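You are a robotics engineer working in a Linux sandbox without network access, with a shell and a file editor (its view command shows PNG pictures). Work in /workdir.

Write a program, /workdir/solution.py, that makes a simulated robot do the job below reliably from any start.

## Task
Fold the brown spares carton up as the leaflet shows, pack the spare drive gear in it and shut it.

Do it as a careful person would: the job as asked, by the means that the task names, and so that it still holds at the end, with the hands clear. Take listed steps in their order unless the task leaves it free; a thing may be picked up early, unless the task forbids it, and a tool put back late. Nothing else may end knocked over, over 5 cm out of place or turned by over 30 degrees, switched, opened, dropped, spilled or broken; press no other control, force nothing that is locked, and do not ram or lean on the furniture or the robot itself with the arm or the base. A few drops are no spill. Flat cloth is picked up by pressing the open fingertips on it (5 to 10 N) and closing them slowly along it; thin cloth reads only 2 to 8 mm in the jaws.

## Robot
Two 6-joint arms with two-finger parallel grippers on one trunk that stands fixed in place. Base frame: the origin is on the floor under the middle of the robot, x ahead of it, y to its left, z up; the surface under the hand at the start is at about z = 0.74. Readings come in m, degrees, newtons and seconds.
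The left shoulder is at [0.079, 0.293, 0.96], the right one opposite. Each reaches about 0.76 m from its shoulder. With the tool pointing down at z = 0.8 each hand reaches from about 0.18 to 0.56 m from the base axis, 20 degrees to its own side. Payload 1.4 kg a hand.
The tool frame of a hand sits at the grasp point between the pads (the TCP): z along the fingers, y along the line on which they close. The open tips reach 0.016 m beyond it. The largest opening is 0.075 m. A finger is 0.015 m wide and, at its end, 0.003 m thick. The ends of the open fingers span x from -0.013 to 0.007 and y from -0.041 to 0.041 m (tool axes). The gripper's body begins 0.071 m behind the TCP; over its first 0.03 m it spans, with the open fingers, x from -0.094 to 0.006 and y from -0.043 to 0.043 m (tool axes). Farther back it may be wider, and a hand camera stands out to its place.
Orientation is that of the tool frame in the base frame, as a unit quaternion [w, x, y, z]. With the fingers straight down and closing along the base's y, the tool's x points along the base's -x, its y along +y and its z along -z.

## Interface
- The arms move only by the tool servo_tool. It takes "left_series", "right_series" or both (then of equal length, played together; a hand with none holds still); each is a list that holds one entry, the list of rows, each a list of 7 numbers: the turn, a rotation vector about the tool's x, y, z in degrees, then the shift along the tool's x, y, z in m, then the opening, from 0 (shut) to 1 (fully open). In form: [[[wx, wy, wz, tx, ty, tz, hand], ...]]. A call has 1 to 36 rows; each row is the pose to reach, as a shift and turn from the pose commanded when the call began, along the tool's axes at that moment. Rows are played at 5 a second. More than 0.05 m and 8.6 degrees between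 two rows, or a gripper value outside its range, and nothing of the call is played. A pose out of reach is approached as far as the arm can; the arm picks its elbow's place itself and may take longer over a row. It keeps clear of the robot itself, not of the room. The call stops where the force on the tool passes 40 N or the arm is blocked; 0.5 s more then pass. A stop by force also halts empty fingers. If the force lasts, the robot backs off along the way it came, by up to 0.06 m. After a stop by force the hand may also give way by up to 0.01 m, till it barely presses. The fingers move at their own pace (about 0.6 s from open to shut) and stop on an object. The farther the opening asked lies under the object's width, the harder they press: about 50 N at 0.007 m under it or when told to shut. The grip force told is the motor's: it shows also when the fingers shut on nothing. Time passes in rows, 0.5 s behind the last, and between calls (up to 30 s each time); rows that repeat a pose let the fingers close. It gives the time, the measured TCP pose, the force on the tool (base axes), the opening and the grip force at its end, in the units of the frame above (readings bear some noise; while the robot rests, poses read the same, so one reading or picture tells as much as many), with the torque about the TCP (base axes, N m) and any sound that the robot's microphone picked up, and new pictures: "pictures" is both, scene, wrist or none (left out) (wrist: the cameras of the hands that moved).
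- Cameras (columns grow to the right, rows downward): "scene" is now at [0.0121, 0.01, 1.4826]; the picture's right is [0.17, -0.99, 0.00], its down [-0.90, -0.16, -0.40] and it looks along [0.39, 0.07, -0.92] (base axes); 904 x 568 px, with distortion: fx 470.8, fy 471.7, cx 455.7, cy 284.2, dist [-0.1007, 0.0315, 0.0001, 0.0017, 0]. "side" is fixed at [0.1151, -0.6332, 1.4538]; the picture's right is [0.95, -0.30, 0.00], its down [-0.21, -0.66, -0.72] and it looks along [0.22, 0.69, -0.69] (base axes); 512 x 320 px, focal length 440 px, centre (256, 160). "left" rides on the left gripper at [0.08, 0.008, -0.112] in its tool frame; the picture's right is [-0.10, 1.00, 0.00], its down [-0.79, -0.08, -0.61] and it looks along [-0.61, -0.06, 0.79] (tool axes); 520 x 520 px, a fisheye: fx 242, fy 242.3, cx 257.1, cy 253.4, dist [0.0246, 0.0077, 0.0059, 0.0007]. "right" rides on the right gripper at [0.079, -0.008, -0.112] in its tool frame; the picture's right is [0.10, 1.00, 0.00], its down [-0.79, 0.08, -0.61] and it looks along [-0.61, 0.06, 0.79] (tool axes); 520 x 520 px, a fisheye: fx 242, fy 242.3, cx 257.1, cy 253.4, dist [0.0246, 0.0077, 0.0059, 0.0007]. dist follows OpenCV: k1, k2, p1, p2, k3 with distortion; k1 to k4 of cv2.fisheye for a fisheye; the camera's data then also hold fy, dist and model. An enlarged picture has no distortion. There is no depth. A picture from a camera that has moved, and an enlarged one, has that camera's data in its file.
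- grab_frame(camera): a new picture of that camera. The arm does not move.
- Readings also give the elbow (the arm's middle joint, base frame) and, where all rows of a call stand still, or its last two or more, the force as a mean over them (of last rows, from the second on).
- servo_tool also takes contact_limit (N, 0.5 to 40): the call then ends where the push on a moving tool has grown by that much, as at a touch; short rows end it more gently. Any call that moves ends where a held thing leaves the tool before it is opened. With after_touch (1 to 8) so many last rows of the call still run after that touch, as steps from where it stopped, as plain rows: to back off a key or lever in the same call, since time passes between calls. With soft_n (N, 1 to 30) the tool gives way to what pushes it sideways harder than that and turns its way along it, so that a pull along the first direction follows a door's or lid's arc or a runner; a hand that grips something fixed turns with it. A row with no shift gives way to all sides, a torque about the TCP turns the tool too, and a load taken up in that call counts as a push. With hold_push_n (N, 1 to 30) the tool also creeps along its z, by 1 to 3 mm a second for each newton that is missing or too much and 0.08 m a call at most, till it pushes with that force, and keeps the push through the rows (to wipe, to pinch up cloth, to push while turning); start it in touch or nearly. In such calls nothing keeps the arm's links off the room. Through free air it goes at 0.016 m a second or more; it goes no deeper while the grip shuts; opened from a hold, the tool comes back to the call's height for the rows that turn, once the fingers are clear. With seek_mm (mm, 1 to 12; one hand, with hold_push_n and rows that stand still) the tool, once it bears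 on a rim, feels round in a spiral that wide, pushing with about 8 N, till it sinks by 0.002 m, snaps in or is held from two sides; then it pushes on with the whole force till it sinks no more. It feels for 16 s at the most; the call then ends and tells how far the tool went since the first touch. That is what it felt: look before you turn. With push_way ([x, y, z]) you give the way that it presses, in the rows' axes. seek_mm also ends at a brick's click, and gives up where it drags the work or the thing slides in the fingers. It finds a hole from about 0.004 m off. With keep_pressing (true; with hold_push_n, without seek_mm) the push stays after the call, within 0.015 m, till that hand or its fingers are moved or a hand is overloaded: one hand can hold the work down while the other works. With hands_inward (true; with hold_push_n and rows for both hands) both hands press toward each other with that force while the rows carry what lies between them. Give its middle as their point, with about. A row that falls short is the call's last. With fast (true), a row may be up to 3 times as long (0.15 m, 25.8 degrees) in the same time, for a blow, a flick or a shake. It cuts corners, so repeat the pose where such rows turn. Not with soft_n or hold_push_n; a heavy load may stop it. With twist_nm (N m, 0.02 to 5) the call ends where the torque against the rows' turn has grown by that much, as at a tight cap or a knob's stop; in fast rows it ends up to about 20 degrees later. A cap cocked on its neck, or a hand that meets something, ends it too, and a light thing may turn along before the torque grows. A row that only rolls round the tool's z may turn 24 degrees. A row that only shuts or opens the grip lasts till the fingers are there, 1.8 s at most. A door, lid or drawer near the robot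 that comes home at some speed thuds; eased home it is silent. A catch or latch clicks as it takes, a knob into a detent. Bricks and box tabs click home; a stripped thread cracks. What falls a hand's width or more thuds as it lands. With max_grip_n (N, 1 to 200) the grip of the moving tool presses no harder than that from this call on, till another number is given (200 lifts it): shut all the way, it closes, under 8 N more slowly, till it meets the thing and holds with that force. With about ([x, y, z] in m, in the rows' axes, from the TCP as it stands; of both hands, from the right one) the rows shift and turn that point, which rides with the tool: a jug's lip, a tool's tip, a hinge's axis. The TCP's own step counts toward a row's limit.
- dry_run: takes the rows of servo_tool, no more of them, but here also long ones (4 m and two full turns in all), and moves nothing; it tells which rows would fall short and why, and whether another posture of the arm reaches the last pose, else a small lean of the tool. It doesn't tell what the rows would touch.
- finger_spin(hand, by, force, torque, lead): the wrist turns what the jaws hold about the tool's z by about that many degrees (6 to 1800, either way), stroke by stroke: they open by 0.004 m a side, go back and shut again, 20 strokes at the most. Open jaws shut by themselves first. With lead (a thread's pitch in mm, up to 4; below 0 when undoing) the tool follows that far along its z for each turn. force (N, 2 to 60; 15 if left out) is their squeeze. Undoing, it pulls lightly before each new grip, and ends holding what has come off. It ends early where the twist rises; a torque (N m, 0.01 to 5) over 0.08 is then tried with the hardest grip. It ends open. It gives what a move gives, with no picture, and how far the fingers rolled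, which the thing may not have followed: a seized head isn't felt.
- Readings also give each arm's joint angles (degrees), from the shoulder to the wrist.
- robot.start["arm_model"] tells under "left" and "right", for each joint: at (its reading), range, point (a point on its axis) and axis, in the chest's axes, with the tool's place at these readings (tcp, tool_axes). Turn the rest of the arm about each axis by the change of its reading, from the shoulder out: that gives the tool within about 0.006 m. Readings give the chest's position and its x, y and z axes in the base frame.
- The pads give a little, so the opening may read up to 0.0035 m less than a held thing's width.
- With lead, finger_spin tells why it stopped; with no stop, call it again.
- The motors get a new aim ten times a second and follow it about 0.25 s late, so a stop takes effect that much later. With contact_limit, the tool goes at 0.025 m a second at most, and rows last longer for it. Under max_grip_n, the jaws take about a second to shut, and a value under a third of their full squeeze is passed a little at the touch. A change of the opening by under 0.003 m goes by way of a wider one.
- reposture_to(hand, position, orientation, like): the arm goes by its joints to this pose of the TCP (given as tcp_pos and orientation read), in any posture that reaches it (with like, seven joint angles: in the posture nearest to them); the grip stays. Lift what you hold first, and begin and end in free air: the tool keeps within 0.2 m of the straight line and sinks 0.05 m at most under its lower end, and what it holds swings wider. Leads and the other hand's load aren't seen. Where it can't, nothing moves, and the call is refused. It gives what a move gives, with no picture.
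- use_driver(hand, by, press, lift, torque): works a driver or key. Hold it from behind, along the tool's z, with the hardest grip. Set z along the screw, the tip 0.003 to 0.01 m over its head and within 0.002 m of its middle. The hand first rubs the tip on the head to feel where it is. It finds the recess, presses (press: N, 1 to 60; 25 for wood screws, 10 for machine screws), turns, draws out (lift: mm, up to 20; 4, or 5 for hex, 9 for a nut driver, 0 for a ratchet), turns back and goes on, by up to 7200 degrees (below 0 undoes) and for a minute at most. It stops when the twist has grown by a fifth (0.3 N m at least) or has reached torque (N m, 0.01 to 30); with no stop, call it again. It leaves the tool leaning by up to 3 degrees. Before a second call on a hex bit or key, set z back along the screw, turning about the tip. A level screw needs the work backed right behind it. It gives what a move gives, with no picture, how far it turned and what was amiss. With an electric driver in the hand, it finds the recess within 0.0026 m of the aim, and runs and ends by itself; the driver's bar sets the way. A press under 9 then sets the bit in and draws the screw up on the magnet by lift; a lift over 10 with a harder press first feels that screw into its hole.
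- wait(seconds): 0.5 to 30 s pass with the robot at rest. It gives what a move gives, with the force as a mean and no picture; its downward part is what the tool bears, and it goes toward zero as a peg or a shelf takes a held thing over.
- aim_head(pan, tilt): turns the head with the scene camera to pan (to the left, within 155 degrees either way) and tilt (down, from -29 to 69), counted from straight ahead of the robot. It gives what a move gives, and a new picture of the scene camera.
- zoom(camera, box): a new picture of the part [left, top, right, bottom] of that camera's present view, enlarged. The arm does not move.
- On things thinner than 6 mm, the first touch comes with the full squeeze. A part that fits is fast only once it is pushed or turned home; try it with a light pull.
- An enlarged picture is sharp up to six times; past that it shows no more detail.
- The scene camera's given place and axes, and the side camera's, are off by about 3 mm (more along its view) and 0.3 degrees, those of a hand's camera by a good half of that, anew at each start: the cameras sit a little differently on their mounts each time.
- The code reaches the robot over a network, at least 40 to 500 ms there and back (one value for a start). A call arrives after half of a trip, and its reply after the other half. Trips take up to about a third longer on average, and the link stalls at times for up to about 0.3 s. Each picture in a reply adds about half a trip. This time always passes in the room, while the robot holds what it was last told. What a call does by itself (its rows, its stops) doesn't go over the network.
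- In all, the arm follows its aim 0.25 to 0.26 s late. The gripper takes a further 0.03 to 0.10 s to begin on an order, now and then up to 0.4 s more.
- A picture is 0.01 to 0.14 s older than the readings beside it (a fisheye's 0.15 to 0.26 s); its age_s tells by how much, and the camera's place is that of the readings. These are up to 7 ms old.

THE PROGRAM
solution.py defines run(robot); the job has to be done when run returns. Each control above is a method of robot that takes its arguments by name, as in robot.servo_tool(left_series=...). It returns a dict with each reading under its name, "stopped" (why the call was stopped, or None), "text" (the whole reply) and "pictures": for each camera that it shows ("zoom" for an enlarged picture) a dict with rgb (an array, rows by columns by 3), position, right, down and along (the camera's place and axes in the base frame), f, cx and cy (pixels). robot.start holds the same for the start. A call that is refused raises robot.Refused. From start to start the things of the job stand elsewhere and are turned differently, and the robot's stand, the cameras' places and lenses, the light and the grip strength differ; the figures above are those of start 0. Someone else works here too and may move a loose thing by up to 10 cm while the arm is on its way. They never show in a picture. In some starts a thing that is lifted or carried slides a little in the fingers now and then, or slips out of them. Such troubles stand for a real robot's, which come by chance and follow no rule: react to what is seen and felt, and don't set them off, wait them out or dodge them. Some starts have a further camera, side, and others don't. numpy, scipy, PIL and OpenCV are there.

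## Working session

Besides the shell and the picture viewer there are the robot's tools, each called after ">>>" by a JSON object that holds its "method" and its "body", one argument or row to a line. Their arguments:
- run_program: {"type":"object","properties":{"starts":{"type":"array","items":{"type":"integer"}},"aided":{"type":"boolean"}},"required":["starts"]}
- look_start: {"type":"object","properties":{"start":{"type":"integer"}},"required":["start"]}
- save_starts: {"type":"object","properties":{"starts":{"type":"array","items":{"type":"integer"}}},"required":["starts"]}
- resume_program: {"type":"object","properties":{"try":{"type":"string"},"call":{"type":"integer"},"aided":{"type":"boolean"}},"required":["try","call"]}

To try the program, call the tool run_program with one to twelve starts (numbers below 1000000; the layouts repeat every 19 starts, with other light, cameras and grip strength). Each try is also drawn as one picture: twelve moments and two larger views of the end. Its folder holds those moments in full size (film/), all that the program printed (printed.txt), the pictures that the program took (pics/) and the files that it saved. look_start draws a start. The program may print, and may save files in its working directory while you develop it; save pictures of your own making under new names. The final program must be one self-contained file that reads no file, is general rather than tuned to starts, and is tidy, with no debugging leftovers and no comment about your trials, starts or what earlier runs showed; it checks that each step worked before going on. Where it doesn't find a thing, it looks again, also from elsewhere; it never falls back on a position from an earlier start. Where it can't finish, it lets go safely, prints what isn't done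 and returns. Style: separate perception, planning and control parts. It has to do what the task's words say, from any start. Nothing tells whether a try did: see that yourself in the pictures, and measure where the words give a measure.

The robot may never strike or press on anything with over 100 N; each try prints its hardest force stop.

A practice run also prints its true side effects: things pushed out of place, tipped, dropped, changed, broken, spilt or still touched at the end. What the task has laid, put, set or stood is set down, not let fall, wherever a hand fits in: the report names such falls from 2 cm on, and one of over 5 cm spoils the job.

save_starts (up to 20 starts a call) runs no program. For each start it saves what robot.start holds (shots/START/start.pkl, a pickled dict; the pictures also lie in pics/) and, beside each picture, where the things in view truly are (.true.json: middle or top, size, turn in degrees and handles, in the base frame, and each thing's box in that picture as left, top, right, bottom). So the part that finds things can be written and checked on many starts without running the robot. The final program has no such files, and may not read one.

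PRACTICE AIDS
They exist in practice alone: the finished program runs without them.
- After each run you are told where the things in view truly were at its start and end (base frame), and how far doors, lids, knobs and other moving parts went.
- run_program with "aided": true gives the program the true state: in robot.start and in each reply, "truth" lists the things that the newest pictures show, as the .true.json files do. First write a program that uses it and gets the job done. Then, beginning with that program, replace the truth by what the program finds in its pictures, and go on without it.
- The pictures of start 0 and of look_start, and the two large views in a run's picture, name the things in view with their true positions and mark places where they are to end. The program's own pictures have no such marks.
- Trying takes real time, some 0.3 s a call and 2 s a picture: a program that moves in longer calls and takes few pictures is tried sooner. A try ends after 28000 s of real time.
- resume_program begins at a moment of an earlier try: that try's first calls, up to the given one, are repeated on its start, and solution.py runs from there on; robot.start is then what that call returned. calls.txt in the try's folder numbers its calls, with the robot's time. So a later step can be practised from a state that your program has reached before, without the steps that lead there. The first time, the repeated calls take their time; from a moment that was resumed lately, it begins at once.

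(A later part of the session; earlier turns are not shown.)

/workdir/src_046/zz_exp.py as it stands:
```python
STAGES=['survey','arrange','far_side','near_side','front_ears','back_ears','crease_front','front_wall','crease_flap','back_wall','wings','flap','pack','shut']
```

```bash
cd /workdir; cat src/e_job.py
```

```text
# =================================================================== the job

class Bench:
    """The rig with what is known of the carton, and the ways to see, place and hold it."""

    def __init__(self, robot):
        self.rig = Rig(robot)
        self.carton = Carton((340, 0, 180))
        self.sightings, self.places = [], []
        self.holding_tray = False

    @property
    def site(self):
        return Site(self.carton)

    @property
    def front(self):
        """The arm at the front wall's end of the carton."""
        return self.rig.left if self.site.near > 0 else self.rig.right

    @property
    def back(self):
        """The arm at the lid's end of the carton."""
        return self.rig.right if self.site.near > 0 else self.rig.left

    def fold(self, name):
        return self.carton.folds[self.site.named(name)]

    def find(self, yaws):
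        self.carton = self.rig.seek(lambda view: find_carton(self.carton, view, yaws), 'the carton')

    def observe(self, loose=()):
        """Look at the carton with the free hands out of the way; the loose creases may have turned."""
        self.rig.park([self.back] if self.holding_tray else None)
        loose = [self.site.named(name) for name in loose]

        def tracked():
            view = self.rig.look_closely(carried(self.carton.pose, Y * 40), 560)
            dump(self, view, loose)
            return track_carton(self.carton, view, loose)

        carton, share = tracked()
        if share < .55 or np.abs(carton.place - self.carton.place).max() > 20:
            self.find(self.carton.place[2] + np.arange(-60, 61, 3))
            carton, share = max((carton, share), tracked(), key=lambda result: result[1])
        if share < .3:
            raise Trouble('the carton cannot be made out')
        self.carton = carton
        say('seen', self.carton.place, round(share, 2), seen_folds(self, loose))

    def has_moved(self):
        found = find_carton(self.carton, self.rig.look(), self.carton.place[2] + np.arange(-30, 31, 3))
        say('moved?', found and found.place - self.carton.place)
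        return found is not None and np.abs(found.place - self.carton.place).max() > 9

    def sight(self, observer, view, reading, reach):
        """Where this picture shows its camera to be, for the calibration."""
        fit = fit_carton(self.carton.copy(), [view], (0, 0, 0), reach=reach)
        if sum(fit.found.values()) < 60:
            return []
        spread = np.linalg.inv(fit.information[3:, 3:] + np.diag(view.doubt ** -2)) + np.diag(observer.SCATTER ** 2)
        camera = np.linalg.inv(self.carton.pose) @ view.pose
        weight = np.linalg.cholesky(np.linalg.inv(spread)).T
        return [Sighting(observer, reading, camera, weight, len(self.places))]

    def calibrate(self, postures):
        """Look at the flat blank from these postures and learn the arms' errors from it."""
        rig = self.rig
        seen = self.sight(rig.head, rig.scene_view(rig.scene, (6, .6)), camera_pose(rig.scene), 5)
        for aims in postures:
            rig.swing(aims, settle=1, pictures='wrist')
            for arm in aims:
                rig.check_mount(arm)
                seen += self.sight(arm, rig.hand_view(arm, (12, 5)), arm.joints, 12 if self.sightings else 30)
        rig.park()
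        if self.has_moved() or not all(any(one.observer is arm for one in seen) for arm in rig.arms):
            raise Trouble('the hands have not seen the blank lie still')
        self.sightings += seen
        self.places = calibrate([*rig.arms, rig.head], self.sightings, self.places + [self.carton.place])
        self.carton.place = self.places[-1].copy()
        for arm in rig.arms:
            arm.aim = Aim(arm.true_pose(arm.commanded), arm.aim.width)
        say('calibrated', len(seen), self.carton.place)

    def slide(self, goal, choices):
        """Take the blank between the two hands' pads and, with the tips just off the table, move it."""
        rig, arms = self.rig, {-1: self.front, 1: self.back}
        places, edges, stances = slide_plan(self.carton.place, goal, arms, choices)

        def grips(i, gap=0.0, squeeze=0.0, height=0.0):
            aims = {arm: edge_grip(places[i], edges, end, stances[end][i], gap, -end * squeeze * Y)
                    for end, arm in arms.items()}
            return {arm: raised(aim, height)._replace(load=aim.load, rows=2) for arm, aim in aims.items()}

        def follow(*steps):
            rig.move({arm: [aims[arm] for aims in steps] for arm in arms.values()}, stride=15)

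        rig.swing(grips(0, 7, 0, 70))
        follow(grips(0, 7, 0, 25))
        if self.has_moved():
            raise Trouble('the blank has been moved')
        rig.feel_for(grips(0, 7))
        follow(grips(0, 7), grips(0, 0, 2), grips(0, 0, 6), *[grips(i, 0, 6, 7) for i in range(len(places))])
        follow(grips(-1, 0, 4, 4), grips(-1, 2, 0, 4), grips(-1, 12, 0, 6), grips(-1, 12, 0, 70))
        self.carton.place = places[-1]

    def hold(self, arm, spot, axes, force, width=0, height=CARD):
        """Press the fingertips on the carton."""
        def pressing(share):
            return self.site.aim((*spot, height + SINK * share * force[2]), axes, width, None,
                                 np.multiply(force, (share > .9, share > .9, share)), 2 if share else 1)

        self.rig.swing({arm: drawn_back(pressing(0), 85)})
        self.rig.move({arm: [raised(pressing(0), 6), pressing(0), pressing(.6), pressing(1)]}, settle=1)

    def take_tray(self):
        if not self.holding_tray:
            rig, arm = self.rig, self.front
            rig.swing({arm: wall_grip(self.site, 45, 90)})
            rig.move({arm: [wall_grip(self.site, 45), wall_grip(self.site, 0)]}, settle=4, max_grip_n=35)
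            say('tray', tipinfo(self.site, arm))
            if not 5 < arm.width < 14:
                raise Trouble('the front wall is not between the fingers')
            rig.move({arm: [wall_grip(self.site, 0, 28)]})
            self.holding_tray = True

    def shift_tray(self, ahead, aside, turn):
        """Carry the tray to a place, aside towards the front hand and turned as seen in the site."""
        self.take_tray()
        self.rig.park([self.back])
        before = self.site
        goal = Carton((ahead, aside * before.near, 90 + (90 + turn) * before.near), self.carton.folds)
        after = Site(goal)
        self.rig.move({self.front: [wall_grip(before, 0, 31.5), wall_grip(after, 0, 31.5), wall_grip(after, 0, 28)]},
                      stride=12, twist=4)
        self.carton = goal
        self.observe(LID_CREASES)

    def release_tray(self):
        if self.holding_tray:
            self.holding_tray = False
            held = self.front.aim
            self.rig.move({self.front: [raised(held, 1, 30)._replace(rows=4), raised(held, 62, 30)]})

    def let_go(self):
        self.holding_tray = False
        self.rig.let_go()

    def repeat(self, action, is_done, loose=(), tries=3):
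        """Act and look until a step is done; after a mishap the hands let go and begin it afresh."""
        for _ in range(tries):
            if is_done():
                return True
            try:
                action()
            except Trouble as trouble:
                say('TROUBLE', trouble, where(trouble))
                self.let_go()
            self.observe(loose)
        return is_done()


class Job(Bench):
    """The steps of the leaflet, the packing and the shutting."""

    def __init__(self, robot):
        super().__init__(robot)
        self.packed = False

    def steps(self):
        return [('finding the blank', self.survey),
                ('laying the blank ready', self.arrange),
                ('raising the far side', lambda: self.raise_side(-1, 300)),
                ('raising the near side', lambda: self.raise_side(1, 361)),
                ('folding the front ears in', lambda: self.fold_ears(-1)),
                ('folding the back ears in', lambda: self.fold_ears(1)),
                ('raising and locking the front wall', self.front_wall),
                ('raising the back wall', self.back_wall),
                ('folding the wings in', self.wings),
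                ('folding the flap in', self.flap),
                ('packing the gear', self.pack),
                ('shutting the lid', self.shut)]

    # ------------------------------------------------------ the flat blank

    def survey(self):
        self.rig.park()
        self.rig.turn_head(0)
        self.find(range(0, 360, 3))
        require(self.repeat(lambda: self.calibrate(first_postures(self.carton, self.rig.arms)),
                            lambda: len(self.places) > 0), 'the hands cannot see the blank')

    def bring_to(self, ahead, choices=GRIP_EDGES[:1], slack=7):
        """Slide the carton until it lies squarely in front of the robot, so far ahead."""
        goal = np.array([ahead, 0, 90 + 90 * self.site.near])

        def is_there(share=1.0):
            miss = self.carton.place - goal
            return np.all(np.abs((*miss[:2], wrapped(miss[2]))) < share * np.array([slack, slack + 15, 2 + slack / 3]))

        def slide():
            self.clear_gear()
            self.slide(goal, choices)

        require(self.repeat(slide, is_there, tries=7) or is_there(2), 'the carton does not slide into place')

    def arrange(self):
        self.clear_gear()
        self.bring_to(300, GRIP_EDGES)

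        def calibrate():
            self.rig.look()
            self.calibrate(work_postures(self.site, self.front, self.back))

        require(self.repeat(calibrate, lambda: len(self.places) > 1), 'the hands cannot see the blank')

    # ------------------------------------------------------------- creases

    def let_set(self, name, angle):
        """Keep a crease bent while the card sets, and note how far it will spring back."""
        self.rig.wait(7)
        self.carton.folds[self.site.named(name)] = rest = .63 * angle - 5
        return rest

    def pinch(self, name, arm, hinge, length, camera, behind):
        rig, rest = self.rig, self.fold(name)
        pinch = Pinch(self.site, hinge, length * cos_sin(rest)[0], behind, camera)
        rig.swing({arm: raised(pinch.touching(), 85)})
        rig.feel_for({arm: pinch.touching()})
        rig.move({arm: [pinch.pressing()]})
        rig.move({arm: pinch.shut(pinch.span, [pinch.LEVEL])}, max_grip_n=13 if rest < 5 else 10, settle=4)
        say('shut', round(arm.width, 1), round(pinch.span, 1), arm.felt)
        rig.move({arm: pinch.shut(arm.width, np.linspace(3, 31, 5))}, settle=20)
        say('tilted', round(arm.width, 1), arm.felt)
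        rig.move({arm: pinch.release(31, arm.width)})
        self.carton.folds[self.site.named(name)] = max(rest, 0) / 2 + 14

    def break_crease(self, name, arm, hinge, length, camera, behind=5, ahead=None):
        """Pinch a panel up from the table until it stays raised enough to get a finger under it."""
        def pinch():
            if ahead:
                self.bring_to(ahead, slack=20)
            self.pinch(name, arm, hinge, length, camera, behind)

        self.repeat(pinch, lambda: self.fold(name) > 16.5, [name], tries=9)
        require(self.fold(name) > 12, 'a panel does not come up from the table')

    def turn_panel(self, arm, clamp, top, away=60):
        """Take a panel by its edge, bend it to top, let it set and bring it back to where it rests."""
        rig, start = self.rig, self.fold(clamp.name)
        rig.swing({arm: clamp.at(start, 50, away)})
        self.clamp(arm, clamp.at(start, 50))
        rig.move({arm: clamp.turn(start, top)})
        say('turned', tipinfo(self.site, arm))
        rest = self.let_set(clamp.name, top)
        rig.move({arm: clamp.turn(top, rest) + [clamp.at(rest, 30)._replace(rows=3), clamp.at(rest, 30, away)]})

    def clamp(self, arm, aim, grip=18):
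        self.rig.move({arm: [aim, aim._replace(width=0)]}, settle=4, max_grip_n=grip)
        say('clamped', tipinfo(self.site, arm))
        require(1 < arm.width < 5, 'a panel is not where the fingers shut')

    # ------------------------------------------------------ sides and ears

    def scoop_side(self, s):
        rig, worker, holder, rest = self.rig, self.front, self.back, self.fold(('side', s))
        scoop = Scoop(self.site, Hinge((s * 76.5, -33, CARD / 2), s * X), 55, 175, attitude(-90, (3 * s, -12)))
        rig.swing({worker: raised(scoop.ready(rest), 85)})
        if s < 0:
            self.hold(holder, (30, 48), attitude(-60, (5, 25)), (-4, 0, -25))
        else:
            self.hold(holder, (-10, 48), attitude(0, (10, 28)), (4, 0, -25))
        rig.move({worker: [scoop.ready(rest)]})
        rig.move({worker: scoop.bend(rest, 155)})
        say('bent', tipinfo(self.site, worker))
        self.let_set(('side', s), 142)
        rig.move({worker: scoop.release(155)})
        rig.withdraw(holder)

    def raise_side(self, s, ahead):
        side = ('side', s)

        def raise_it():
            self.break_crease(side, self.front, Hinge((s * 76.5, 10, CARD / 2), s * X), 55, -90, ahead=ahead)
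            self.bring_to(ahead, slack=25)
            self.scoop_side(s)

        self.bring_to(ahead)
        self.repeat(raise_it, lambda: self.fold(side) > 79, [side, ('front ear', s), ('back ear', s)])
        require(self.fold(side) > 72, 'the side does not stay up')

    def fold_ears(self, end):
        worker, holder = (self.front, self.back) if end < 0 else (self.back, self.front)
        ears = {s: ('front ear' if end < 0 else 'back ear', s) for s in (-1, 1)}

        def fold_them():
            self.bring_to(340, slack=12)
            self.hold(holder, (0, 185 if end < 0 else -152), attitude(end * 60, (-14.3, -end * 23.8)), (0, 0, -22), 60)
            for s, ear in ears.items():
                if s > 0 and self.fold(ear) < 20:
                    self.turn_panel(worker, ear_clamp(self.site, s, end, True), 55)
                if self.fold(ear) < 76:
                    self.turn_panel(worker, ear_clamp(self.site, s, end, s < 0), 146)
            self.rig.withdraw(holder)

        def least():
            return min(map(self.fold, ears.values()))

        self.repeat(fold_them, lambda: least() >= 76, [('side', -1), ('side', 1), *ears.values()], tries=4)
        require(least() > 60, 'an ear does not stay in')

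    # ---------------------------------------------------------- front wall

    def roll_front_wall(self):
        """Raise the front wall, roll the inner wall over the ears and press its tabs into their slots."""
        rig, worker, holder, clicks = self.rig, self.front, self.back, self.rig.clicks
        if self.fold('front wall') < 8:
            self.break_crease('inner wall', worker, Hinge((10, -123.4, CARD / 2), -Y), 52, 0, 1)
        push, folds = Push(self.site, -1), {name: self.fold(name) for name in FRONT_CREASES}
        if folds['wall top'] + folds['inner wall'] < 60:
            path = push.lift('front wall', 'inner wall', 52, folds, 3.5, {'inner wall': 12}) + push.tip_over()
        else:
            path = push.draw_in(folds)
        rig.swing({worker: raised(path[0], 70)})
        self.hold(holder, (15, 20), attitude(40, (3, 35)), (0, -3, -24))
        rig.move({worker: path[:1]})
        rig.move({worker: path[1:]}, max_grip_n=45)
        say('tipped', tipinfo(self.site, worker))
        rig.work(worker, push.roll_down(lowest_tip(path[-1].pose, path[-1].width)[2] - TABLE))
        rig.move({worker: [wall_grip(self.site, 0, 22)]}, settle=4)
        say('pinched', tipinfo(self.site, worker))
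        require(5 < worker.width < 14, 'the inner wall has not come down')
        rig.withdraw(holder)
        rig.park([holder])
        rig.move({worker: [wall_grip(self.site, 0, 22)]}, max_grip_n=5)
        rig.move({worker: [wall_grip(self.site, 0, 18, 32)]}, settle=1)
        for y, force in ((-55.5, 26), (-53, 30), (-58, 30), (-55.5, 33)):
            self.hold(holder, (-52, y), attitude(45, (-15, 27)), (0, 0, -force), height=58.1)
            say('pressed', tipinfo(self.site, holder), rig.clicks)
            rig.withdraw(holder, 50)
            if rig.clicks >= clicks + 2:
                break
        rig.park([holder])
        self.carton.folds.update(zip(FRONT_CREASES, (90, 80, 100) if rig.clicks > clicks else (52, 33, 72)))
        rig.move({worker: [wall_grip(self.site, 22, 18, 32)._replace(rows=3), wall_grip(self.site, 22, 90, 32)]})

    def seat_front_wall(self):
        """Press the flat fingertips across the front wall's top until it lies level."""
        rig, arm = self.rig, self.front
        self.hold(arm, (0, -54.5), attitude(-90), (0, 0, -24), height=58.5)
        say('seating', tipinfo(self.site, arm))
        more = np.clip(35 - arm.felt[2], 0, 16)
        rig.move({arm: [arm.aim._replace(load=arm.aim.load * (1 + more / 24), rows=3)]})
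        say('seating', tipinfo(self.site, arm))
        rig.wait(7)
        say('seating', tipinfo(self.site, arm))
        rig.withdraw(arm, 50)
        say('seated')

    def front_wall(self):
        def is_locked():
            return self.fold('front wall') > 80 and sum(map(self.fold, FRONT_CREASES)) > 245

        require(self.repeat(self.roll_front_wall, is_locked, FRONT_CREASES, tries=4), 'the tabs do not click home')
        self.carton.folds.update(zip(FRONT_CREASES, (90, 80, 100)))
        self.carton.folds.update({(kind, s): 89 for kind in ('side', 'front ear') for s in (1, -1)})
        self.attempt(self.seat_front_wall)

    # ------------------------------------------------- back wall and lid

    def lift_back_wall(self):
        rig, worker = self.rig, self.back
        if self.fold('back wall') < 8:
            self.release_tray()
            self.break_crease('flap', worker, Hinge((10, 229.6, CARD / 2), Y), 45.7, 0)
        push, folds = Push(self.site, 1), {name: self.fold(name) for name in LID_CREASES[:3]}
        path = push.lift('back wall', 'flap', 45.7, folds, 1.8, {'flap': 5, 'lid': 9})
        path.append(push.under('flap', {'back wall': 90, 'lid': 17, 'flap': folds['flap'] + 7}, 45.7, 14, 35, 2))
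        rig.swing({worker: raised(path[0], 80)})
        self.take_tray()
        rig.move({worker: path[:1]})
        rig.move({worker: path[1:]})
        say('lifted', tipinfo(self.site, worker))
        self.let_set('back wall', 82)
        rig.move({worker: [push.under('flap', {**folds, 'back wall': angle, 'lid': 3}, 45.7, 14, 45, 0, clear)
                           for angle, clear in ((80, 0), (65, 0), (50, 0), (48, 50))]})

    def back_wall(self):
        self.repeat(self.lift_back_wall, lambda: self.fold('back wall') > 35, LID_CREASES[:3])
        require(self.fold('back wall') > 25, 'the back wall does not come up')

    def fold_wing(self, s):
        """The far wing goes over in one grip; for the near one the hand has to turn round half way."""
        outward = s > 0 and self.fold(('wing', s)) < 40
        self.shift_tray(*((345, 70, -15) if s < 0 else (360, 70, 22) if outward else (380, 70, 0)))
        slope = {name: self.fold(name) for name in LID_CREASES[:2]}
        self.turn_panel(self.back, wing_clamp(self.site, s, slope, outward), 100 if outward else 152, 75)

    def wings(self):
        for s in (-1, 1):
            self.repeat(lambda: self.fold_wing(s), lambda: self.fold(('wing', s)) > 83, LID_CREASES, tries=4)
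            require(self.fold(('wing', s)) > 76, 'a wing does not stay in')

    def fold_flap(self):
        self.shift_tray(318, 50, 27)
        rig, arm = self.rig, self.back
        wall, lid, start = map(self.fold, LID_CREASES[:3])
        low, top = 22 - lid, 112

        def at(slope, angle, width=0, out=0):
            return flap_clamp(self.site, {'back wall': slope, 'lid': lid}).at(angle, width, out)

        rig.swing({arm: at(wall, start, 50, 60)})
        self.clamp(arm, at(wall, start, 50), 25)
        rig.move({arm: [at(*angles) for angles in np.linspace((wall, start), (low, top), 14)]})
        rest = self.let_set('flap', top)
        rig.move({arm: [at(*angles) for angles in np.linspace((low, top), (wall, rest), 7)]
                  + [at(wall, rest, 30)._replace(rows=3), at(wall, rest, 30, 50)]})

    def flap(self):
        self.repeat(self.fold_flap, lambda: self.fold('flap') > 55, LID_CREASES)
        require(self.fold('flap') > 45, 'the flap does not stay in')

        def set_down():
            self.shift_tray(340, 20 * (self.site.near > 0), 0)
            self.release_tray()

        def is_square():
            return not self.holding_tray and abs(wrapped(2 * self.carton.place[2])) < 16

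        self.repeat(set_down, is_square, LID_CREASES)

    # ---------------------------------------------------------------- gear

    def find_gear(self):
        self.rig.park()
        return self.rig.seek(lambda view: search_gear(view, (150, 690), (-480, 480)), 'the gear')

    def move_gear(self, spot, goal, floor):
        """Take the gear by its hub and set it down at the goal, so high over the table."""
        rig = self.rig
        arm = rig.left if spot[1] > -60 else rig.right
        for _ in range(4):
            bearing, lean, _ = gear_plan(arm, self.carton, spot, goal)
            rig.swing({arm: gear_aim(spot, 90, bearing, lean, 55)})
            rig.move({arm: [gear_aim(spot, 50, bearing, lean, 55)]}, settle=2, pictures='wrist')
            seen = search_gear(rig.hand_view(arm), *np.add.outer(spot, (-130, 130)), step=1)
            say('gear near', spot, seen, round(bearing), lean, gear_truth())
            require(seen is not None, 'the gear is not under the hand')
            moved, spot = np.linalg.norm(seen - spot), seen
            if moved < 15:
                break
            rig.move({arm: [raised(arm.aim, 40)]})
        bearing, lean, path = gear_plan(arm, self.carton, spot, goal)
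        rig.move({arm: [gear_aim(spot, height, bearing, lean, 48) for height in (35, 0)]}, settle=1, stride=15)
        rig.move({arm: [gear_aim(spot, 0, bearing, lean, 0)]}, settle=4, max_grip_n=60)
        say('gripped', arm.width, arm.felt, gear_truth())
        require(abs(arm.width - HUB) < 5, 'the gear is not between the fingers')
        try:
            rig.move({arm: path + [gear_aim(goal, floor + height, 180, lean, 0) for height in (6, -1)]},
                     settle=2, stride=20)
        except Trouble:
            if abs(arm.width - HUB) < 5:
                rig.lower(arm)
            raise
        say('carried', arm.width, arm.felt, gear_truth())
        require(abs(arm.width - HUB) < 5, 'the gear has left the fingers')
        rig.move({arm: [gear_aim(goal, floor - 1, 180, lean, 46)._replace(rows=4), gear_aim(goal, 90, 180, lean, 46)]})
        say('set', gear_truth())

    def clear_gear(self):
        """Set the gear aside if it stands in the way of the folding."""
        def set_aside():
            self.move_gear(self.find_gear(), free_spot(self.rig.scene_view(self.rig.scene)), 0)

        require(self.repeat(set_aside, lambda: not is_in_the_way(self.find_gear()), tries=5),
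                'the gear cannot be set aside')

    def is_gear_inside(self):
        middle = self.carton.place[:2]
        view = self.rig.look_closely(np.r_[middle, TABLE], 400)
        spot = search_gear(view, *np.add.outer(middle, (-75, 75)), CARD)
        return spot is not None and np.all(np.abs(self.site.local(np.r_[spot, 0])[:2]) < (40, 25))

    def pack(self):
        def put_in():
            self.packed = False
            self.move_gear(self.find_gear(), carried(self.carton.pose, Y * 3)[:2], CARD)
            self.packed = True

        self.repeat(put_in, lambda: self.packed and self.is_gear_inside(), LID_CREASES, tries=5)
        require(self.is_gear_inside(), 'the gear is not in the carton')

    # ------------------------------------------------------------ shutting

    def close_lid(self):
        rig, front, back = self.rig, self.front, self.back
        closing = Closing(self.site, self.carton.folds)
        path = closing.wings_in()
        rig.swing({back: raised(path[0], 80)})
        self.hold(front, (10, -58), attitude(0, (0, -45)), (0, 1, -14), height=58.1)
        rig.move({back: path[:1]})
        rig.move({back: path[1:]})
        say('wings in', tipinfo(self.site, back))
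        off = raised(front.aim, 3)
        rig.move({front: [off._replace(rows=2), drawn_back(off, 40)] + closing.to_flap()})
        rig.move(dict(zip((front, back), closing.tuck())))
        say('tucked', tipinfo(self.site, back), tipinfo(self.site, front))
        rig.move({front: [drawn_back(raised(front.aim, 2), 50)], back: closing.home()})
        say('home', tipinfo(self.site, back))
        rig.wait(8)
        rig.withdraw(back, 50)
        say('back off')
        rig.park([back])
        self.seat_front_wall()
        self.carton.folds.update(SHUT)

    def shut(self):
        def is_shut():
            return all(self.fold(name) > 82 for name in LID_CREASES[:2])

        require(self.repeat(self.close_lid, is_shut, LID_CREASES[:2]), 'the lid does not stay shut')

    def attempt(self, action):
        try:
            action()
        except Trouble as trouble:
            say('TROUBLE', trouble, where(trouble))
            self.let_go()
        self.observe()


SHUT = {'back wall': 89, 'lid': 91, 'flap': 88}
```

```bash
cd /workdir; cat src/b_perception.py; cat src/z_harness.py src/zz_exp.py
```

```text
# ================================================================ perception

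def sampled(image, pixels):
    pixels = np.asarray(pixels, 'f')
    return cv2.remap(image, pixels[..., 0], pixels[..., 1], cv2.INTER_LINEAR)


def camera_pose(picture):
    axes = np.array([picture['right'], picture['down'], picture['along']]).T
    return pose_of(Rotation.from_matrix(axes).as_matrix(), np.multiply(picture['position'], 1e3))


class View:
    """A picture with its lens, the camera's pose and the point that pose is corrected about."""

    def __init__(self, picture, pose, pivot, doubt):
        self.pose, self.pivot, self.doubt = pose, pivot, np.repeat(doubt, 3).astype(float)
        self.focal = np.array([picture['f'], picture.get('fy', picture['f'])])
        self.middle = np.array([picture['cx'], picture['cy']]) - .5
        self.lens = picture.get('dist')
        rgb = picture['rgb'].astype('f') + 4
        self.red = np.ascontiguousarray(rgb[..., 0])
        soft = cv2.GaussianBlur(rgb, (0, 0), .6)
        self.light = np.ascontiguousarray(soft[..., 0])
        self.warmth = np.log(soft[..., 0] / soft[..., 2])
        warm = (self.warmth > .25) & (self.light > 70)
        card_warmth = np.median(self.warmth[warm]) if warm.sum() > 500 else .45
        self.card_light = np.median(self.light[warm]) if warm.sum() > 500 else 170.0
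        self.warmth += .45 - card_warmth
        self.card = ((self.warmth > .2) & (self.light > .25 * self.card_light)).astype('f')
        shade = np.log(self.light)
        self.rough = cv2.GaussianBlur(np.abs(shade - cv2.GaussianBlur(shade, (0, 0), 2.5)), (0, 0), 1.5)
        self.table = ((self.warmth < -.04) & (self.light > .32 * self.card_light)).astype('f')

    def project(self, points):
        local = (points - self.pose[:3, 3]) @ self.pose[:3, :3]
        across, ahead, k = local[..., :2], local[..., 2:], self.lens
        if k is not None and len(k) == 4:
            radius = np.linalg.norm(across, axis=-1, keepdims=True) + 1e-9
            angle = np.arctan2(radius, ahead)
            flat = across / radius * angle * np.polyval([*k[::-1], 1], angle ** 2)
        else:
            flat = across / np.maximum(ahead, 1)
            if k is not None:
                square = np.minimum((flat ** 2).sum(-1, keepdims=True), 3)
                skew = np.array([k[3], k[2]])
                flat = flat * (np.polyval([k[4], k[1], k[0], 1], square)
                               + 2 * (flat @ skew)[..., None]) + square * skew
        return flat * self.focal + self.middle

    def correct(self, step):
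        self.pose = turn_about(self.pivot, step[3:], step[:3]) @ self.pose
        self.pivot = self.pivot + step[:3]


def first_hits(poses, eye, targets, skip):
    """How far along the way from the eye to each target (1 is there) card is first met."""
    nearest = np.full(len(targets), np.inf)
    for name, pose in poses.items():
        back = np.linalg.inv(pose)
        start, end = carried(back, eye), carried(back, targets)
        for face in (0, CARD):
            share = (face - start[2]) / (end[:, 2] - start[2] + 1e-9)
            hit = within(PANELS[name].outline, start + (end - start) * share[:, None])
            nearest = np.where(hit & (share > 0) & ~skip[name], np.minimum(nearest, share), nearest)
    return nearest


Edges = namedtuple('Edges', 'owner points pixels normals slope band on_card')


def visible_edges(carton, view, names=tuple(PANELS)):
    """The carton's cut edges that this view should show, and how each appears in it."""
    poses, eye = carton.panel_poses(), view.pose[:3, 3]
    owner, points, outward, depth = [], [], [], []
    for name in names:
        pose, (edge, normals) = poses[name], CUT_EDGES[name]
        facing = unit(eye - carried(pose, edge)) @ pose[:3, 2]
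        front = facing[:, None] > 0
        keep = np.abs(facing) > .12
        owner += [list(PANELS).index(name)] * keep.sum()
        points.append(carried(pose, edge + front * Z * CARD)[keep])
        outward.append(normals[keep] @ pose[:3, :3].T)
        depth.append((np.where(front, -CARD, CARD) * pose[:3, 2])[keep])
    owner = np.array(owner, int)
    points, outward, depth = (np.concatenate(part) for part in (points, outward, depth))
    pixels = view.project(points)
    along = view.project(points + np.cross(outward, depth) / CARD) - pixels
    normals = unit(along[:, ::-1] * (1, -1) + 1e-9)
    slope = np.stack([((view.project(points + axis) - pixels) * normals).sum(1)
                      for axis in (X, Y, Z)], 1)
    sign = np.sign((slope * outward).sum(1))[:, None]
    normals, slope = normals * sign, slope * sign
    band = np.maximum((slope * depth).sum(1), 0)
    own = {name: owner == i for i, name in enumerate(PANELS)}
    beside = points + depth * (band[:, None] > 0) + 4 * slope / (slope ** 2).sum(1)[:, None]
    distance = np.linalg.norm(points - eye, axis=1)
    behind = (first_hits(poses, eye, beside, own) - 1) * distance
    keep = (first_hits(poses, eye, points - outward, own) > 1 - 1 / distance) & (behind > 8)
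    keep &= np.isinf(behind) | (band > 1)
    keep &= ((pixels > 8) & (pixels < np.array(view.red.shape[::-1]) - 8)).all(1)
    return Edges(*(part[keep] for part in
                   (owner, points, pixels, normals, slope, band, np.isfinite(behind))))


def edge_strength(view, edges, offsets):
    """How much each edge, moved outward by these pixels, looks like card ending there."""
    def at(image, extra):
        moved = (offsets + np.reshape(extra, (-1, 1)))[..., None]
        return sampled(image, edges.pixels[:, None] + edges.normals[:, None] * moved)

    inside = (at(view.card, -1.5) + at(view.card, -3)) / 2
    beyond = np.where(edges.on_card[:, None], at(view.card, edges.band + 3),
                      (at(view.table, edges.band + 2.5) + at(view.table, edges.band + 4)) / 2)
    drop = (at(view.red, -1) - at(view.red, 1)) / (at(view.light, -2.5) + 20)
    return np.where(np.minimum(inside, beyond) > .7, drop, 0)


def edge_offsets(view, edges, reach):
    """How many pixels outward each edge truly lies, and whether it was found."""
    offsets = np.arange(-reach, reach + .1, .5)
    strength = edge_strength(view, edges, offsets)
    best = (strength * np.exp(-.35 * (offsets / reach) ** 2)).argmax(1)
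    row, inner = np.arange(len(best)), np.clip(best, 1, len(offsets) - 2)
    before, peak, after = (strength[row, inner + i] for i in (-1, 0, 1))
    fine = np.clip((before - after) / np.minimum(before - 2 * peak + after, -1e-6), -1, 1) / 4
    return offsets[inner] + fine * (before * after > 0), (peak > .08) & (best == inner)


Fit = namedtuple('Fit', 'found expected information')


def fit_carton(carton, views, place_doubt, fold_doubts=None, reach=12):
    """Move the carton, the named creases and the cameras, within their doubts, onto the edges seen."""
    fold_doubts = fold_doubts or {}
    first_view = 3 + len(fold_doubts)
    doubt = np.r_[place_doubt, list(fold_doubts.values()), np.ravel([v.doubt for v in views])] + 1e-4
    moved = np.zeros(len(doubt))
    moves_with = {name: np.array([name in lineage(other) for other in PANELS]) for name in fold_doubts}
    for reach in [reach] + [r for r in (30, 20, 12, 8, 5) if r <= reach] + [3, 3]:
        poses, rows, errors, seen = carton.panel_poses(), [], [], []
        for i, view in enumerate(views):
            edges = visible_edges(carton, view)
            if len(edges.owner) == 0:
                continue
            offsets, found = edge_offsets(view, edges, reach)

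            def by_turn(point):
                return np.radians(np.cross(edges.points - point, edges.slope))

            block = np.zeros((len(offsets), len(doubt)))
            block[:, :2], block[:, 2] = edges.slope[:, :2], by_turn(carton.pose[:3, 3])[:, 2]
            for j, name in enumerate(fold_doubts):
                point, axis = carton.crease(name)
                block[:, 3 + j] = (by_turn(carried(poses[name], point)) @ (poses[name][:3, :3] @ axis)
                                   * moves_with[name][edges.owner])
            block[:, first_view + 6 * i:][:, :6] = -np.c_[edges.slope, by_turn(view.pivot)]
            rows.append(block[found])
            errors.append(offsets[found])
            seen.append(np.c_[edges.owner, found])
        if not rows:
            return Fit(dict.fromkeys(PANELS, 0), dict.fromkeys(PANELS, 0), np.diag(0 * doubt))
        rows, errors, seen = np.concatenate(rows), np.concatenate(errors), np.concatenate(seen)
        step = np.zeros(len(doubt))
        for scale in [reach] + [reach / 4] * 5:
            weight = 1 / (1 + ((errors - rows @ step) / scale) ** 2) / max(1, reach / 5) ** 2
            information = (rows.T * weight) @ rows
            step = np.linalg.solve(information + np.diag(doubt ** -2),
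                                   (rows.T * weight) @ errors - moved / doubt ** 2)
        moved += step
        carton.place += step[:3]
        for j, name in enumerate(fold_doubts):
            carton.folds[name] += step[3 + j]
        for i, view in enumerate(views):
            view.correct(step[first_view + 6 * i:][:6])
    matched = seen[seen[:, 1] > 0, 0][np.abs(errors - rows @ step) < 1.5]
    return Fit({name: int((matched == i).sum()) for i, name in enumerate(PANELS)},
               {name: int((seen[:, 0] == i).sum()) for i, name in enumerate(PANELS)}, information)


def table_grid(step, height=0.0, x=(100, 760), y=(-660, 560)):
    xs, ys = np.meshgrid(np.arange(*x, step), np.arange(*y, step))
    return np.stack([xs, ys, 0 * xs + TABLE + height], -1)


def silhouette(carton, to_pixels, shape):
    mask = np.zeros(shape, 'f')
    for name, pose in carton.panel_poses().items():
        corners = np.concatenate([np.insert(PANELS[name].outline, 2, face, 1) for face in (0, CARD)])
        hull = cv2.convexHull(np.round(to_pixels(carried(pose, corners))).astype(np.int32))
        cv2.fillConvexPoly(mask, hull, 1)
    return mask


def search_place(carton, view, yaws, step=4.0):
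    """Put the carton, folded as it is, where it best covers the card seen; the share that it covers."""
    grid = table_grid(step, CARD)
    pixels, eye, half = view.project(grid), view.pose[:3, 3], int(310 / step)
    card, table = (np.pad(sampled(mask, pixels), half) for mask in (view.card, view.table))

    def shadow(points):
        fall = (points - eye) * (TABLE + CARD - eye[2]) / (points[:, 2:] - eye[2])
        return ((eye + fall)[:, :2] - carton.place[:2]) / step + half

    best = (-np.inf, None, 0)
    for yaw in yaws:
        shape = silhouette(Carton((*carton.place[:2], yaw), carton.folds), shadow, (2 * half + 1,) * 2)
        rim = cv2.dilate(shape, np.ones((9, 9))) - shape
        score = cv2.matchTemplate(card - table, shape - rim, cv2.TM_CCORR)
        row, column = np.unravel_index(score.argmax(), score.shape)
        if score[row, column] > best[0]:
            covered = (card[row:, column:][:len(shape), :len(shape)] * shape).sum() / shape.sum()
            best = (score[row, column], (*grid[row, column, :2], yaw), covered)
    carton.place = np.array(best[1])
    return best[2]


def find_carton(carton, view, yaws):
    """The carton, folded as it is, wherever this view shows it; None if it does not."""
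    found = carton.copy()
    if search_place(found, view, yaws) < .35:
        return None
    fit_carton(found, [view], (20, 20, 5), reach=8)
    return found


def misfit(carton, view):
    """The area (mm2) over which the carton covers bare table, or card near it lies uncovered."""
    card, table = view.card[::2, ::2], view.table[::2, ::2]
    shape = silhouette(carton, lambda points: view.project(points) / 2, card.shape)
    scale = 2 * np.linalg.norm(carton.pose[:3, 3] - view.pose[:3, 3]) / view.focal[0]
    return (shape * table + (1 - shape) * card).sum() * scale ** 2


def flutes(carton, view, names):
    """For points on the cut edges that face the camera, how clearly (-1 to 1) corrugation shows there."""
    poses, eye, marks = carton.panel_poses(), view.pose[:3, 3], [np.zeros(0)]
    for name in names:
        points, normals = CUT_EDGES[name]
        points = carried(poses[name], points + Z * CARD / 2)
        points = points[(unit(eye - points) * (normals @ poses[name][:3, :3].T)).sum(1) > .8]
        own = {other: np.full(len(points), other == name) for other in PANELS}
        points = points[first_hits(poses, eye, points, own) > .995]
        if len(points):
            marks.append(np.clip(sampled(view.rough, view.project(points)[None])[0] / .05 - 1, -1, 1))
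    return np.concatenate(marks)


def evidence(carton, view, names=tuple(PANELS), reach=2):
    """How well the picture bears these panels out, and the share of their edges that it shows."""
    edges = visible_edges(carton, view, names)
    found = np.zeros(0, bool)
    if len(edges.owner):
        found = edge_strength(view, edges, np.arange(-reach, reach + .1)).max(1) > .08
    return (found.sum() - (~found).sum() / 2 + 1.5 * flutes(carton, view, names).sum() - misfit(carton, view) / 60,
            found.sum() / max(len(found), 1))


def search_fold(carton, view, name):
    """Set a crease to the angle at which the panels on it show best."""
    names = [other for other in PANELS if name in lineage(other)]
    angles, scores = np.arange(-20 if name == 'flap' else -10, 101, 4.0), []
    for angle in angles:
        carton.folds[name] = angle
        scores.append(evidence(carton, view, names, 5)[0])
    carton.folds[name] = angles[np.argmax(scores)]


def track_carton(carton, view, loose):
    """The carton as this view shows it, and the share of its edges that is found.

    The loose creases are sought both near where they are expected and over all their angles.
    """
    def fitted(guess):
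        fit_carton(guess, [view], (8, 8, 3), dict.fromkeys(loose, 10), reach=20)
        return *evidence(guess, view), guess

    score, share, best = fitted(carton.copy())
    for guess in (best.copy(), Carton(best.place, carton.folds)):
        before = dict(guess.folds)
        for name in loose:
            search_fold(guess, view, name)
        if all(abs(guess.folds[name] - before[name]) < 7 for name in loose):
            break
        searched = fitted(guess)
        if searched[0] > score + 3:
            score, share, best = searched
    return best, share


FINGERTIPS = np.array([(5.4, -39.2, 15.5), (5.4, 39.2, 15.5)])


def camera_shift(view, green):
    """How far a hand's camera sits from its drawn place, by where it sees the open fingertips.

    The view has the camera's drawn pose in the tool's axes; green is the brightest
    that each pixel has been, so that only the fingers are dark in it.
    """
    fine = np.arange(-10, 10, .25)
    pixels = view.project(FINGERTIPS)
    for pixel in pixels:
        patch = sampled(green, pixel + np.stack(np.meshgrid(fine, fine), -1))
        finger, ground = np.percentile(patch[-8:], 15), np.median(patch[:16])
        dark = patch < (finger + ground) / 2
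        top = np.argmax(dark.sum(1) >= 6)
        if ground < 1.3 * finger or not 8 < top < 68:
            return np.zeros(3)
        pixel += fine[np.nonzero(dark[top:top + 8])[1]].mean(), fine[top]
    return least_squares(lambda shift: (view.project(FINGERTIPS - shift) - pixels).ravel(), np.zeros(3)).x




def ring_mean(image, inner, outer):
    span = np.arange(-np.ceil(outer), np.ceil(outer) + 1)
    radius = np.hypot(*np.meshgrid(span, span))
    kernel = np.clip(outer + .5 - radius, 0, 1) * np.clip(radius - inner + .5 + (inner == 0), 0, 1)
    return cv2.filter2D(image, -1, (kernel / kernel.sum()).astype('f'))


def search_gear(view, x, y, floor=0.0, step=1.5):
    """Where in these bounds the gear stands: a dark bore in a light hub, on a disc with a dark rim."""
    def shade(points):
        return np.log(sampled(view.light, view.project(points)) + 8)

    grid = table_grid(step, floor + GEAR_HEIGHT, x, y)
    top = shade(grid)
    contrast = ring_mean(top, 9 / step, 12.5 / step) - ring_mean(top, 0, 6.5 / step)
    peaks = (contrast == cv2.dilate(contrast, np.ones((9, 9)))) & (contrast > .35)
    if not peaks.any():
        return None
    middles = grid[peaks]
    around = np.c_[np.transpose(cos_sin(np.arange(0, 360, 7.5))), np.zeros(48)]

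    def sectors(radii, depth=0):
        rings = [shade(middles[:, None] + around * radius - Z * depth) for radius in radii]
        return np.mean(rings, 0).reshape(-1, 12, 4).mean(2)

    bore, hub = sectors((0, 2, 4)).mean(1), sectors((10, 11.5))
    disc, rim = sectors((20, 22.5), 25), sectors((28, 30), 29)
    score = np.minimum(np.minimum(hub.min(1), np.percentile(disc, 20, 1)) - bore - .2,
                       2 * np.percentile(disc - rim, 30, 1))
    return middles[score.argmax(), :2] if score.max() > .15 else None
# ---- development harness (not part of the final program)
import pickle, glob, os, time, traceback
np.set_printoptions(precision=1, suppress=True, linewidth=200)
LOGF=[]
def out(*a,**k):
    if not LOGF: LOGF.append(open('trace.txt','w'))
    print(*a,file=LOGF[0],flush=True)
SHORT={'left front ear':'LFE','right front ear':'RFE','left back ear':'LBE','right back ear':'RBE','left side':'LS','right side':'RS','front wall':'FW','wall top':'WT','inner wall':'IW','back wall':'BW','lid':'LID','lid flap':'FL','left lid wing':'LW','right lid wing':'RW'}
KEY={'LFE':('front ear',-1),'RFE':('front ear',1),'LBE':('back ear',-1),'RBE':('back ear',1),'LS':('side',-1),'RS':('side',1),'FW':'front wall','WT':'wall top','IW':'inner wall','BW':'back wall','LID':'lid','FL':'flap','LW':('wing',-1),'RW':('wing',1)}
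class Spy:
    def __init__(s,robot,calls=0): s.r=robot; s.calls=calls; s.start=robot.start; s.Refused=robot.Refused; s.T={}; s.take(robot.start); s.record=[]
    def take(s,r):
        if 'clock' in r: s.last=r
        for t in r.get('truth',[]) or []: s.T[t['name']]=t
    def __getattr__(s,k):
        def call(**kw):
            r=getattr(s.r,k)(**kw); s.calls+=1
            if k!='dry_run':
                s.take(r)
                extra=[l for l in r['text'].split('\n') if not l.startswith(('stops so','left_','right_','clock','chest','head pan','truth')) and 'joints allow' not in l and l.strip() and 'picture' not in l]
                if extra and k=='servo_tool' or r.get('stopped'): out('  NOTE',s.calls,r.get('stopped'),[e[:160] for e in extra])
            return r
        return call
    def folds(s): return {v:s.T['brown spares carton '+k]['now'] for k,v in SHORT.items() if 'brown spares carton '+k in s.T}
    def truth(s):
        c=s.T.get('brown spares carton')
        return (f"{np.array(c['centre'])*1e3} {c['yaw']} t{c['tilt']} " if c else '')+' '.join(f'{k}={v:.0f}' for k,v in s.folds().items() if abs(v)>.5)
SPY=None
SAID={}
def say(*a):
    c=SPY.T.get('brown spares carton'); now={k:round(v) for k,v in SPY.folds().items()}
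    if c: now['@']=tuple(int(round(v*1e3)) for v in c['centre'])+(round(c['yaw'])%360,c['tilt'])
    full=a[0].startswith(('CHECK','FAIL'))
    if a[0].startswith('FAIL'): print(SPY.calls,*a[:2])
    out(f"[{SPY.calls}]",*a,'|',*[f'{k}={v}' for k,v in now.items() if (v if full else SAID.get(k,0)!=v)],flush=True); SAID.update(now)
INV={v:k for k,v in KEY.items()}
def seen_folds(job,loose): return ' '.join(f'{INV[k]}~{job.carton.folds[k]:.0f}' for k in loose)
def where(e): return [f'{f.name}:{f.lineno}' for f in traceback.extract_tb(e.__traceback__)][1:]
def gear_truth():
    g=SPY.T.get('spare drive gear'); return g and f"gear {np.array(g['centre'])*1e3} t{g['tilt']}"
def tipinfo(site,arm): return f"tip {site.local(lowest_tip(arm.pose,arm.width))} off {site.pose[:3,:3].T@(arm.pose[:3,3]-arm.aim.pose[:3,3])} F {site.pose[:3,:3].T@arm.felt} w {arm.width:.1f}"
def dump(job,view,loose=()):
    with open(f'view{SPY.calls:03d}.pkl','wb') as f: pickle.dump((view.picture,view.pose,view.pivot,job.carton.place,job.carton.folds,SPY.folds(),SPY.T,list(loose)),f)
_vinit=View.__init__
def vinit(s,picture,*a,**k): _vinit(s,picture,*a,**k); s.picture=picture
View.__init__=vinit
class Pk(pickle.Pickler):
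    def persistent_id(s,o): return 'robot' if isinstance(o,Spy) else None
    def reducer_override(s,o):
        if isinstance(o,type) and globals().get(o.__name__) is o and o.__module__==Arm.__module__: return eval,(f'__import__("builtins").DEVG["{o.__name__}"]',)
        return NotImplemented
class Up(pickle.Unpickler):
    def persistent_load(s,k): return SPY
import builtins; builtins.DEVG=globals()
def mark(r): return f"{r['clock']:.1f}_{r['left_tcp_pos'][0]:.3f}_{r['right_tcp_pos'][1]:.3f}"
def checkpoint(job,index,name):
    SPY.wait(seconds=.5); r=SPY.last
    with open(f'/workdir/state/{mark(r)}.pkl','wb') as f: Pk(f).dump((job,index,SPY.calls,SPY.T,np.r_[r['clock'],r['left_tcp_pos'],r['right_tcp_pos']]))
    say('CHECKPOINT after',name,'call',SPY.calls,'t',r['clock'])
LOG=[]
_play=Rig.play
def play(self,rows,aims,**kw):
    try: _play(self,rows,aims,**kw)
    finally:
        for a in self.arms: LOG.append((a.name,a in rows,a.commanded,a.joints,np.degrees(0)+a.chain(a.joints)[1],a.felt,np.array(self.reading[a.name+'_ft_torque'])))
Rig.play=play
def run(robot):
    global SPY
    SPY=Spy(robot); first=0
    if robot.start['clock']>1:
        r=robot.start; key=np.r_[r['clock'],r['left_tcp_pos'],r['right_tcp_pos']]
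        fs=sorted(glob.glob('/workdir/state/*.pkl'),key=lambda f:(round(np.abs((np.array(os.path.basename(f)[:-4].split('_'),float)-key[[0,1,5]])*[.002,1,1]).sum(),4),-os.path.getmtime(f)))
        job,first,SPY.calls,T,k=Up(open(fs[0],'rb')).load(); SPY.T={**T,**SPY.T}; print('resumed',fs[0],(k-key)*1e3)
    else: job=Job(SPY)
    try:
        for i,(name,step) in list(enumerate(job.steps()))[first:LAST]:
            step(); checkpoint(job,i+1,name)
    except Exception as e: say('FAILED',repr(e),[f'{f.name}:{f.lineno}' for f in traceback.extract_tb(e.__traceback__)])
    pickle.dump(LOG,open('log.pkl','wb')); print('end',SPY.calls,SPY.last['clock'])
LAST=99
```

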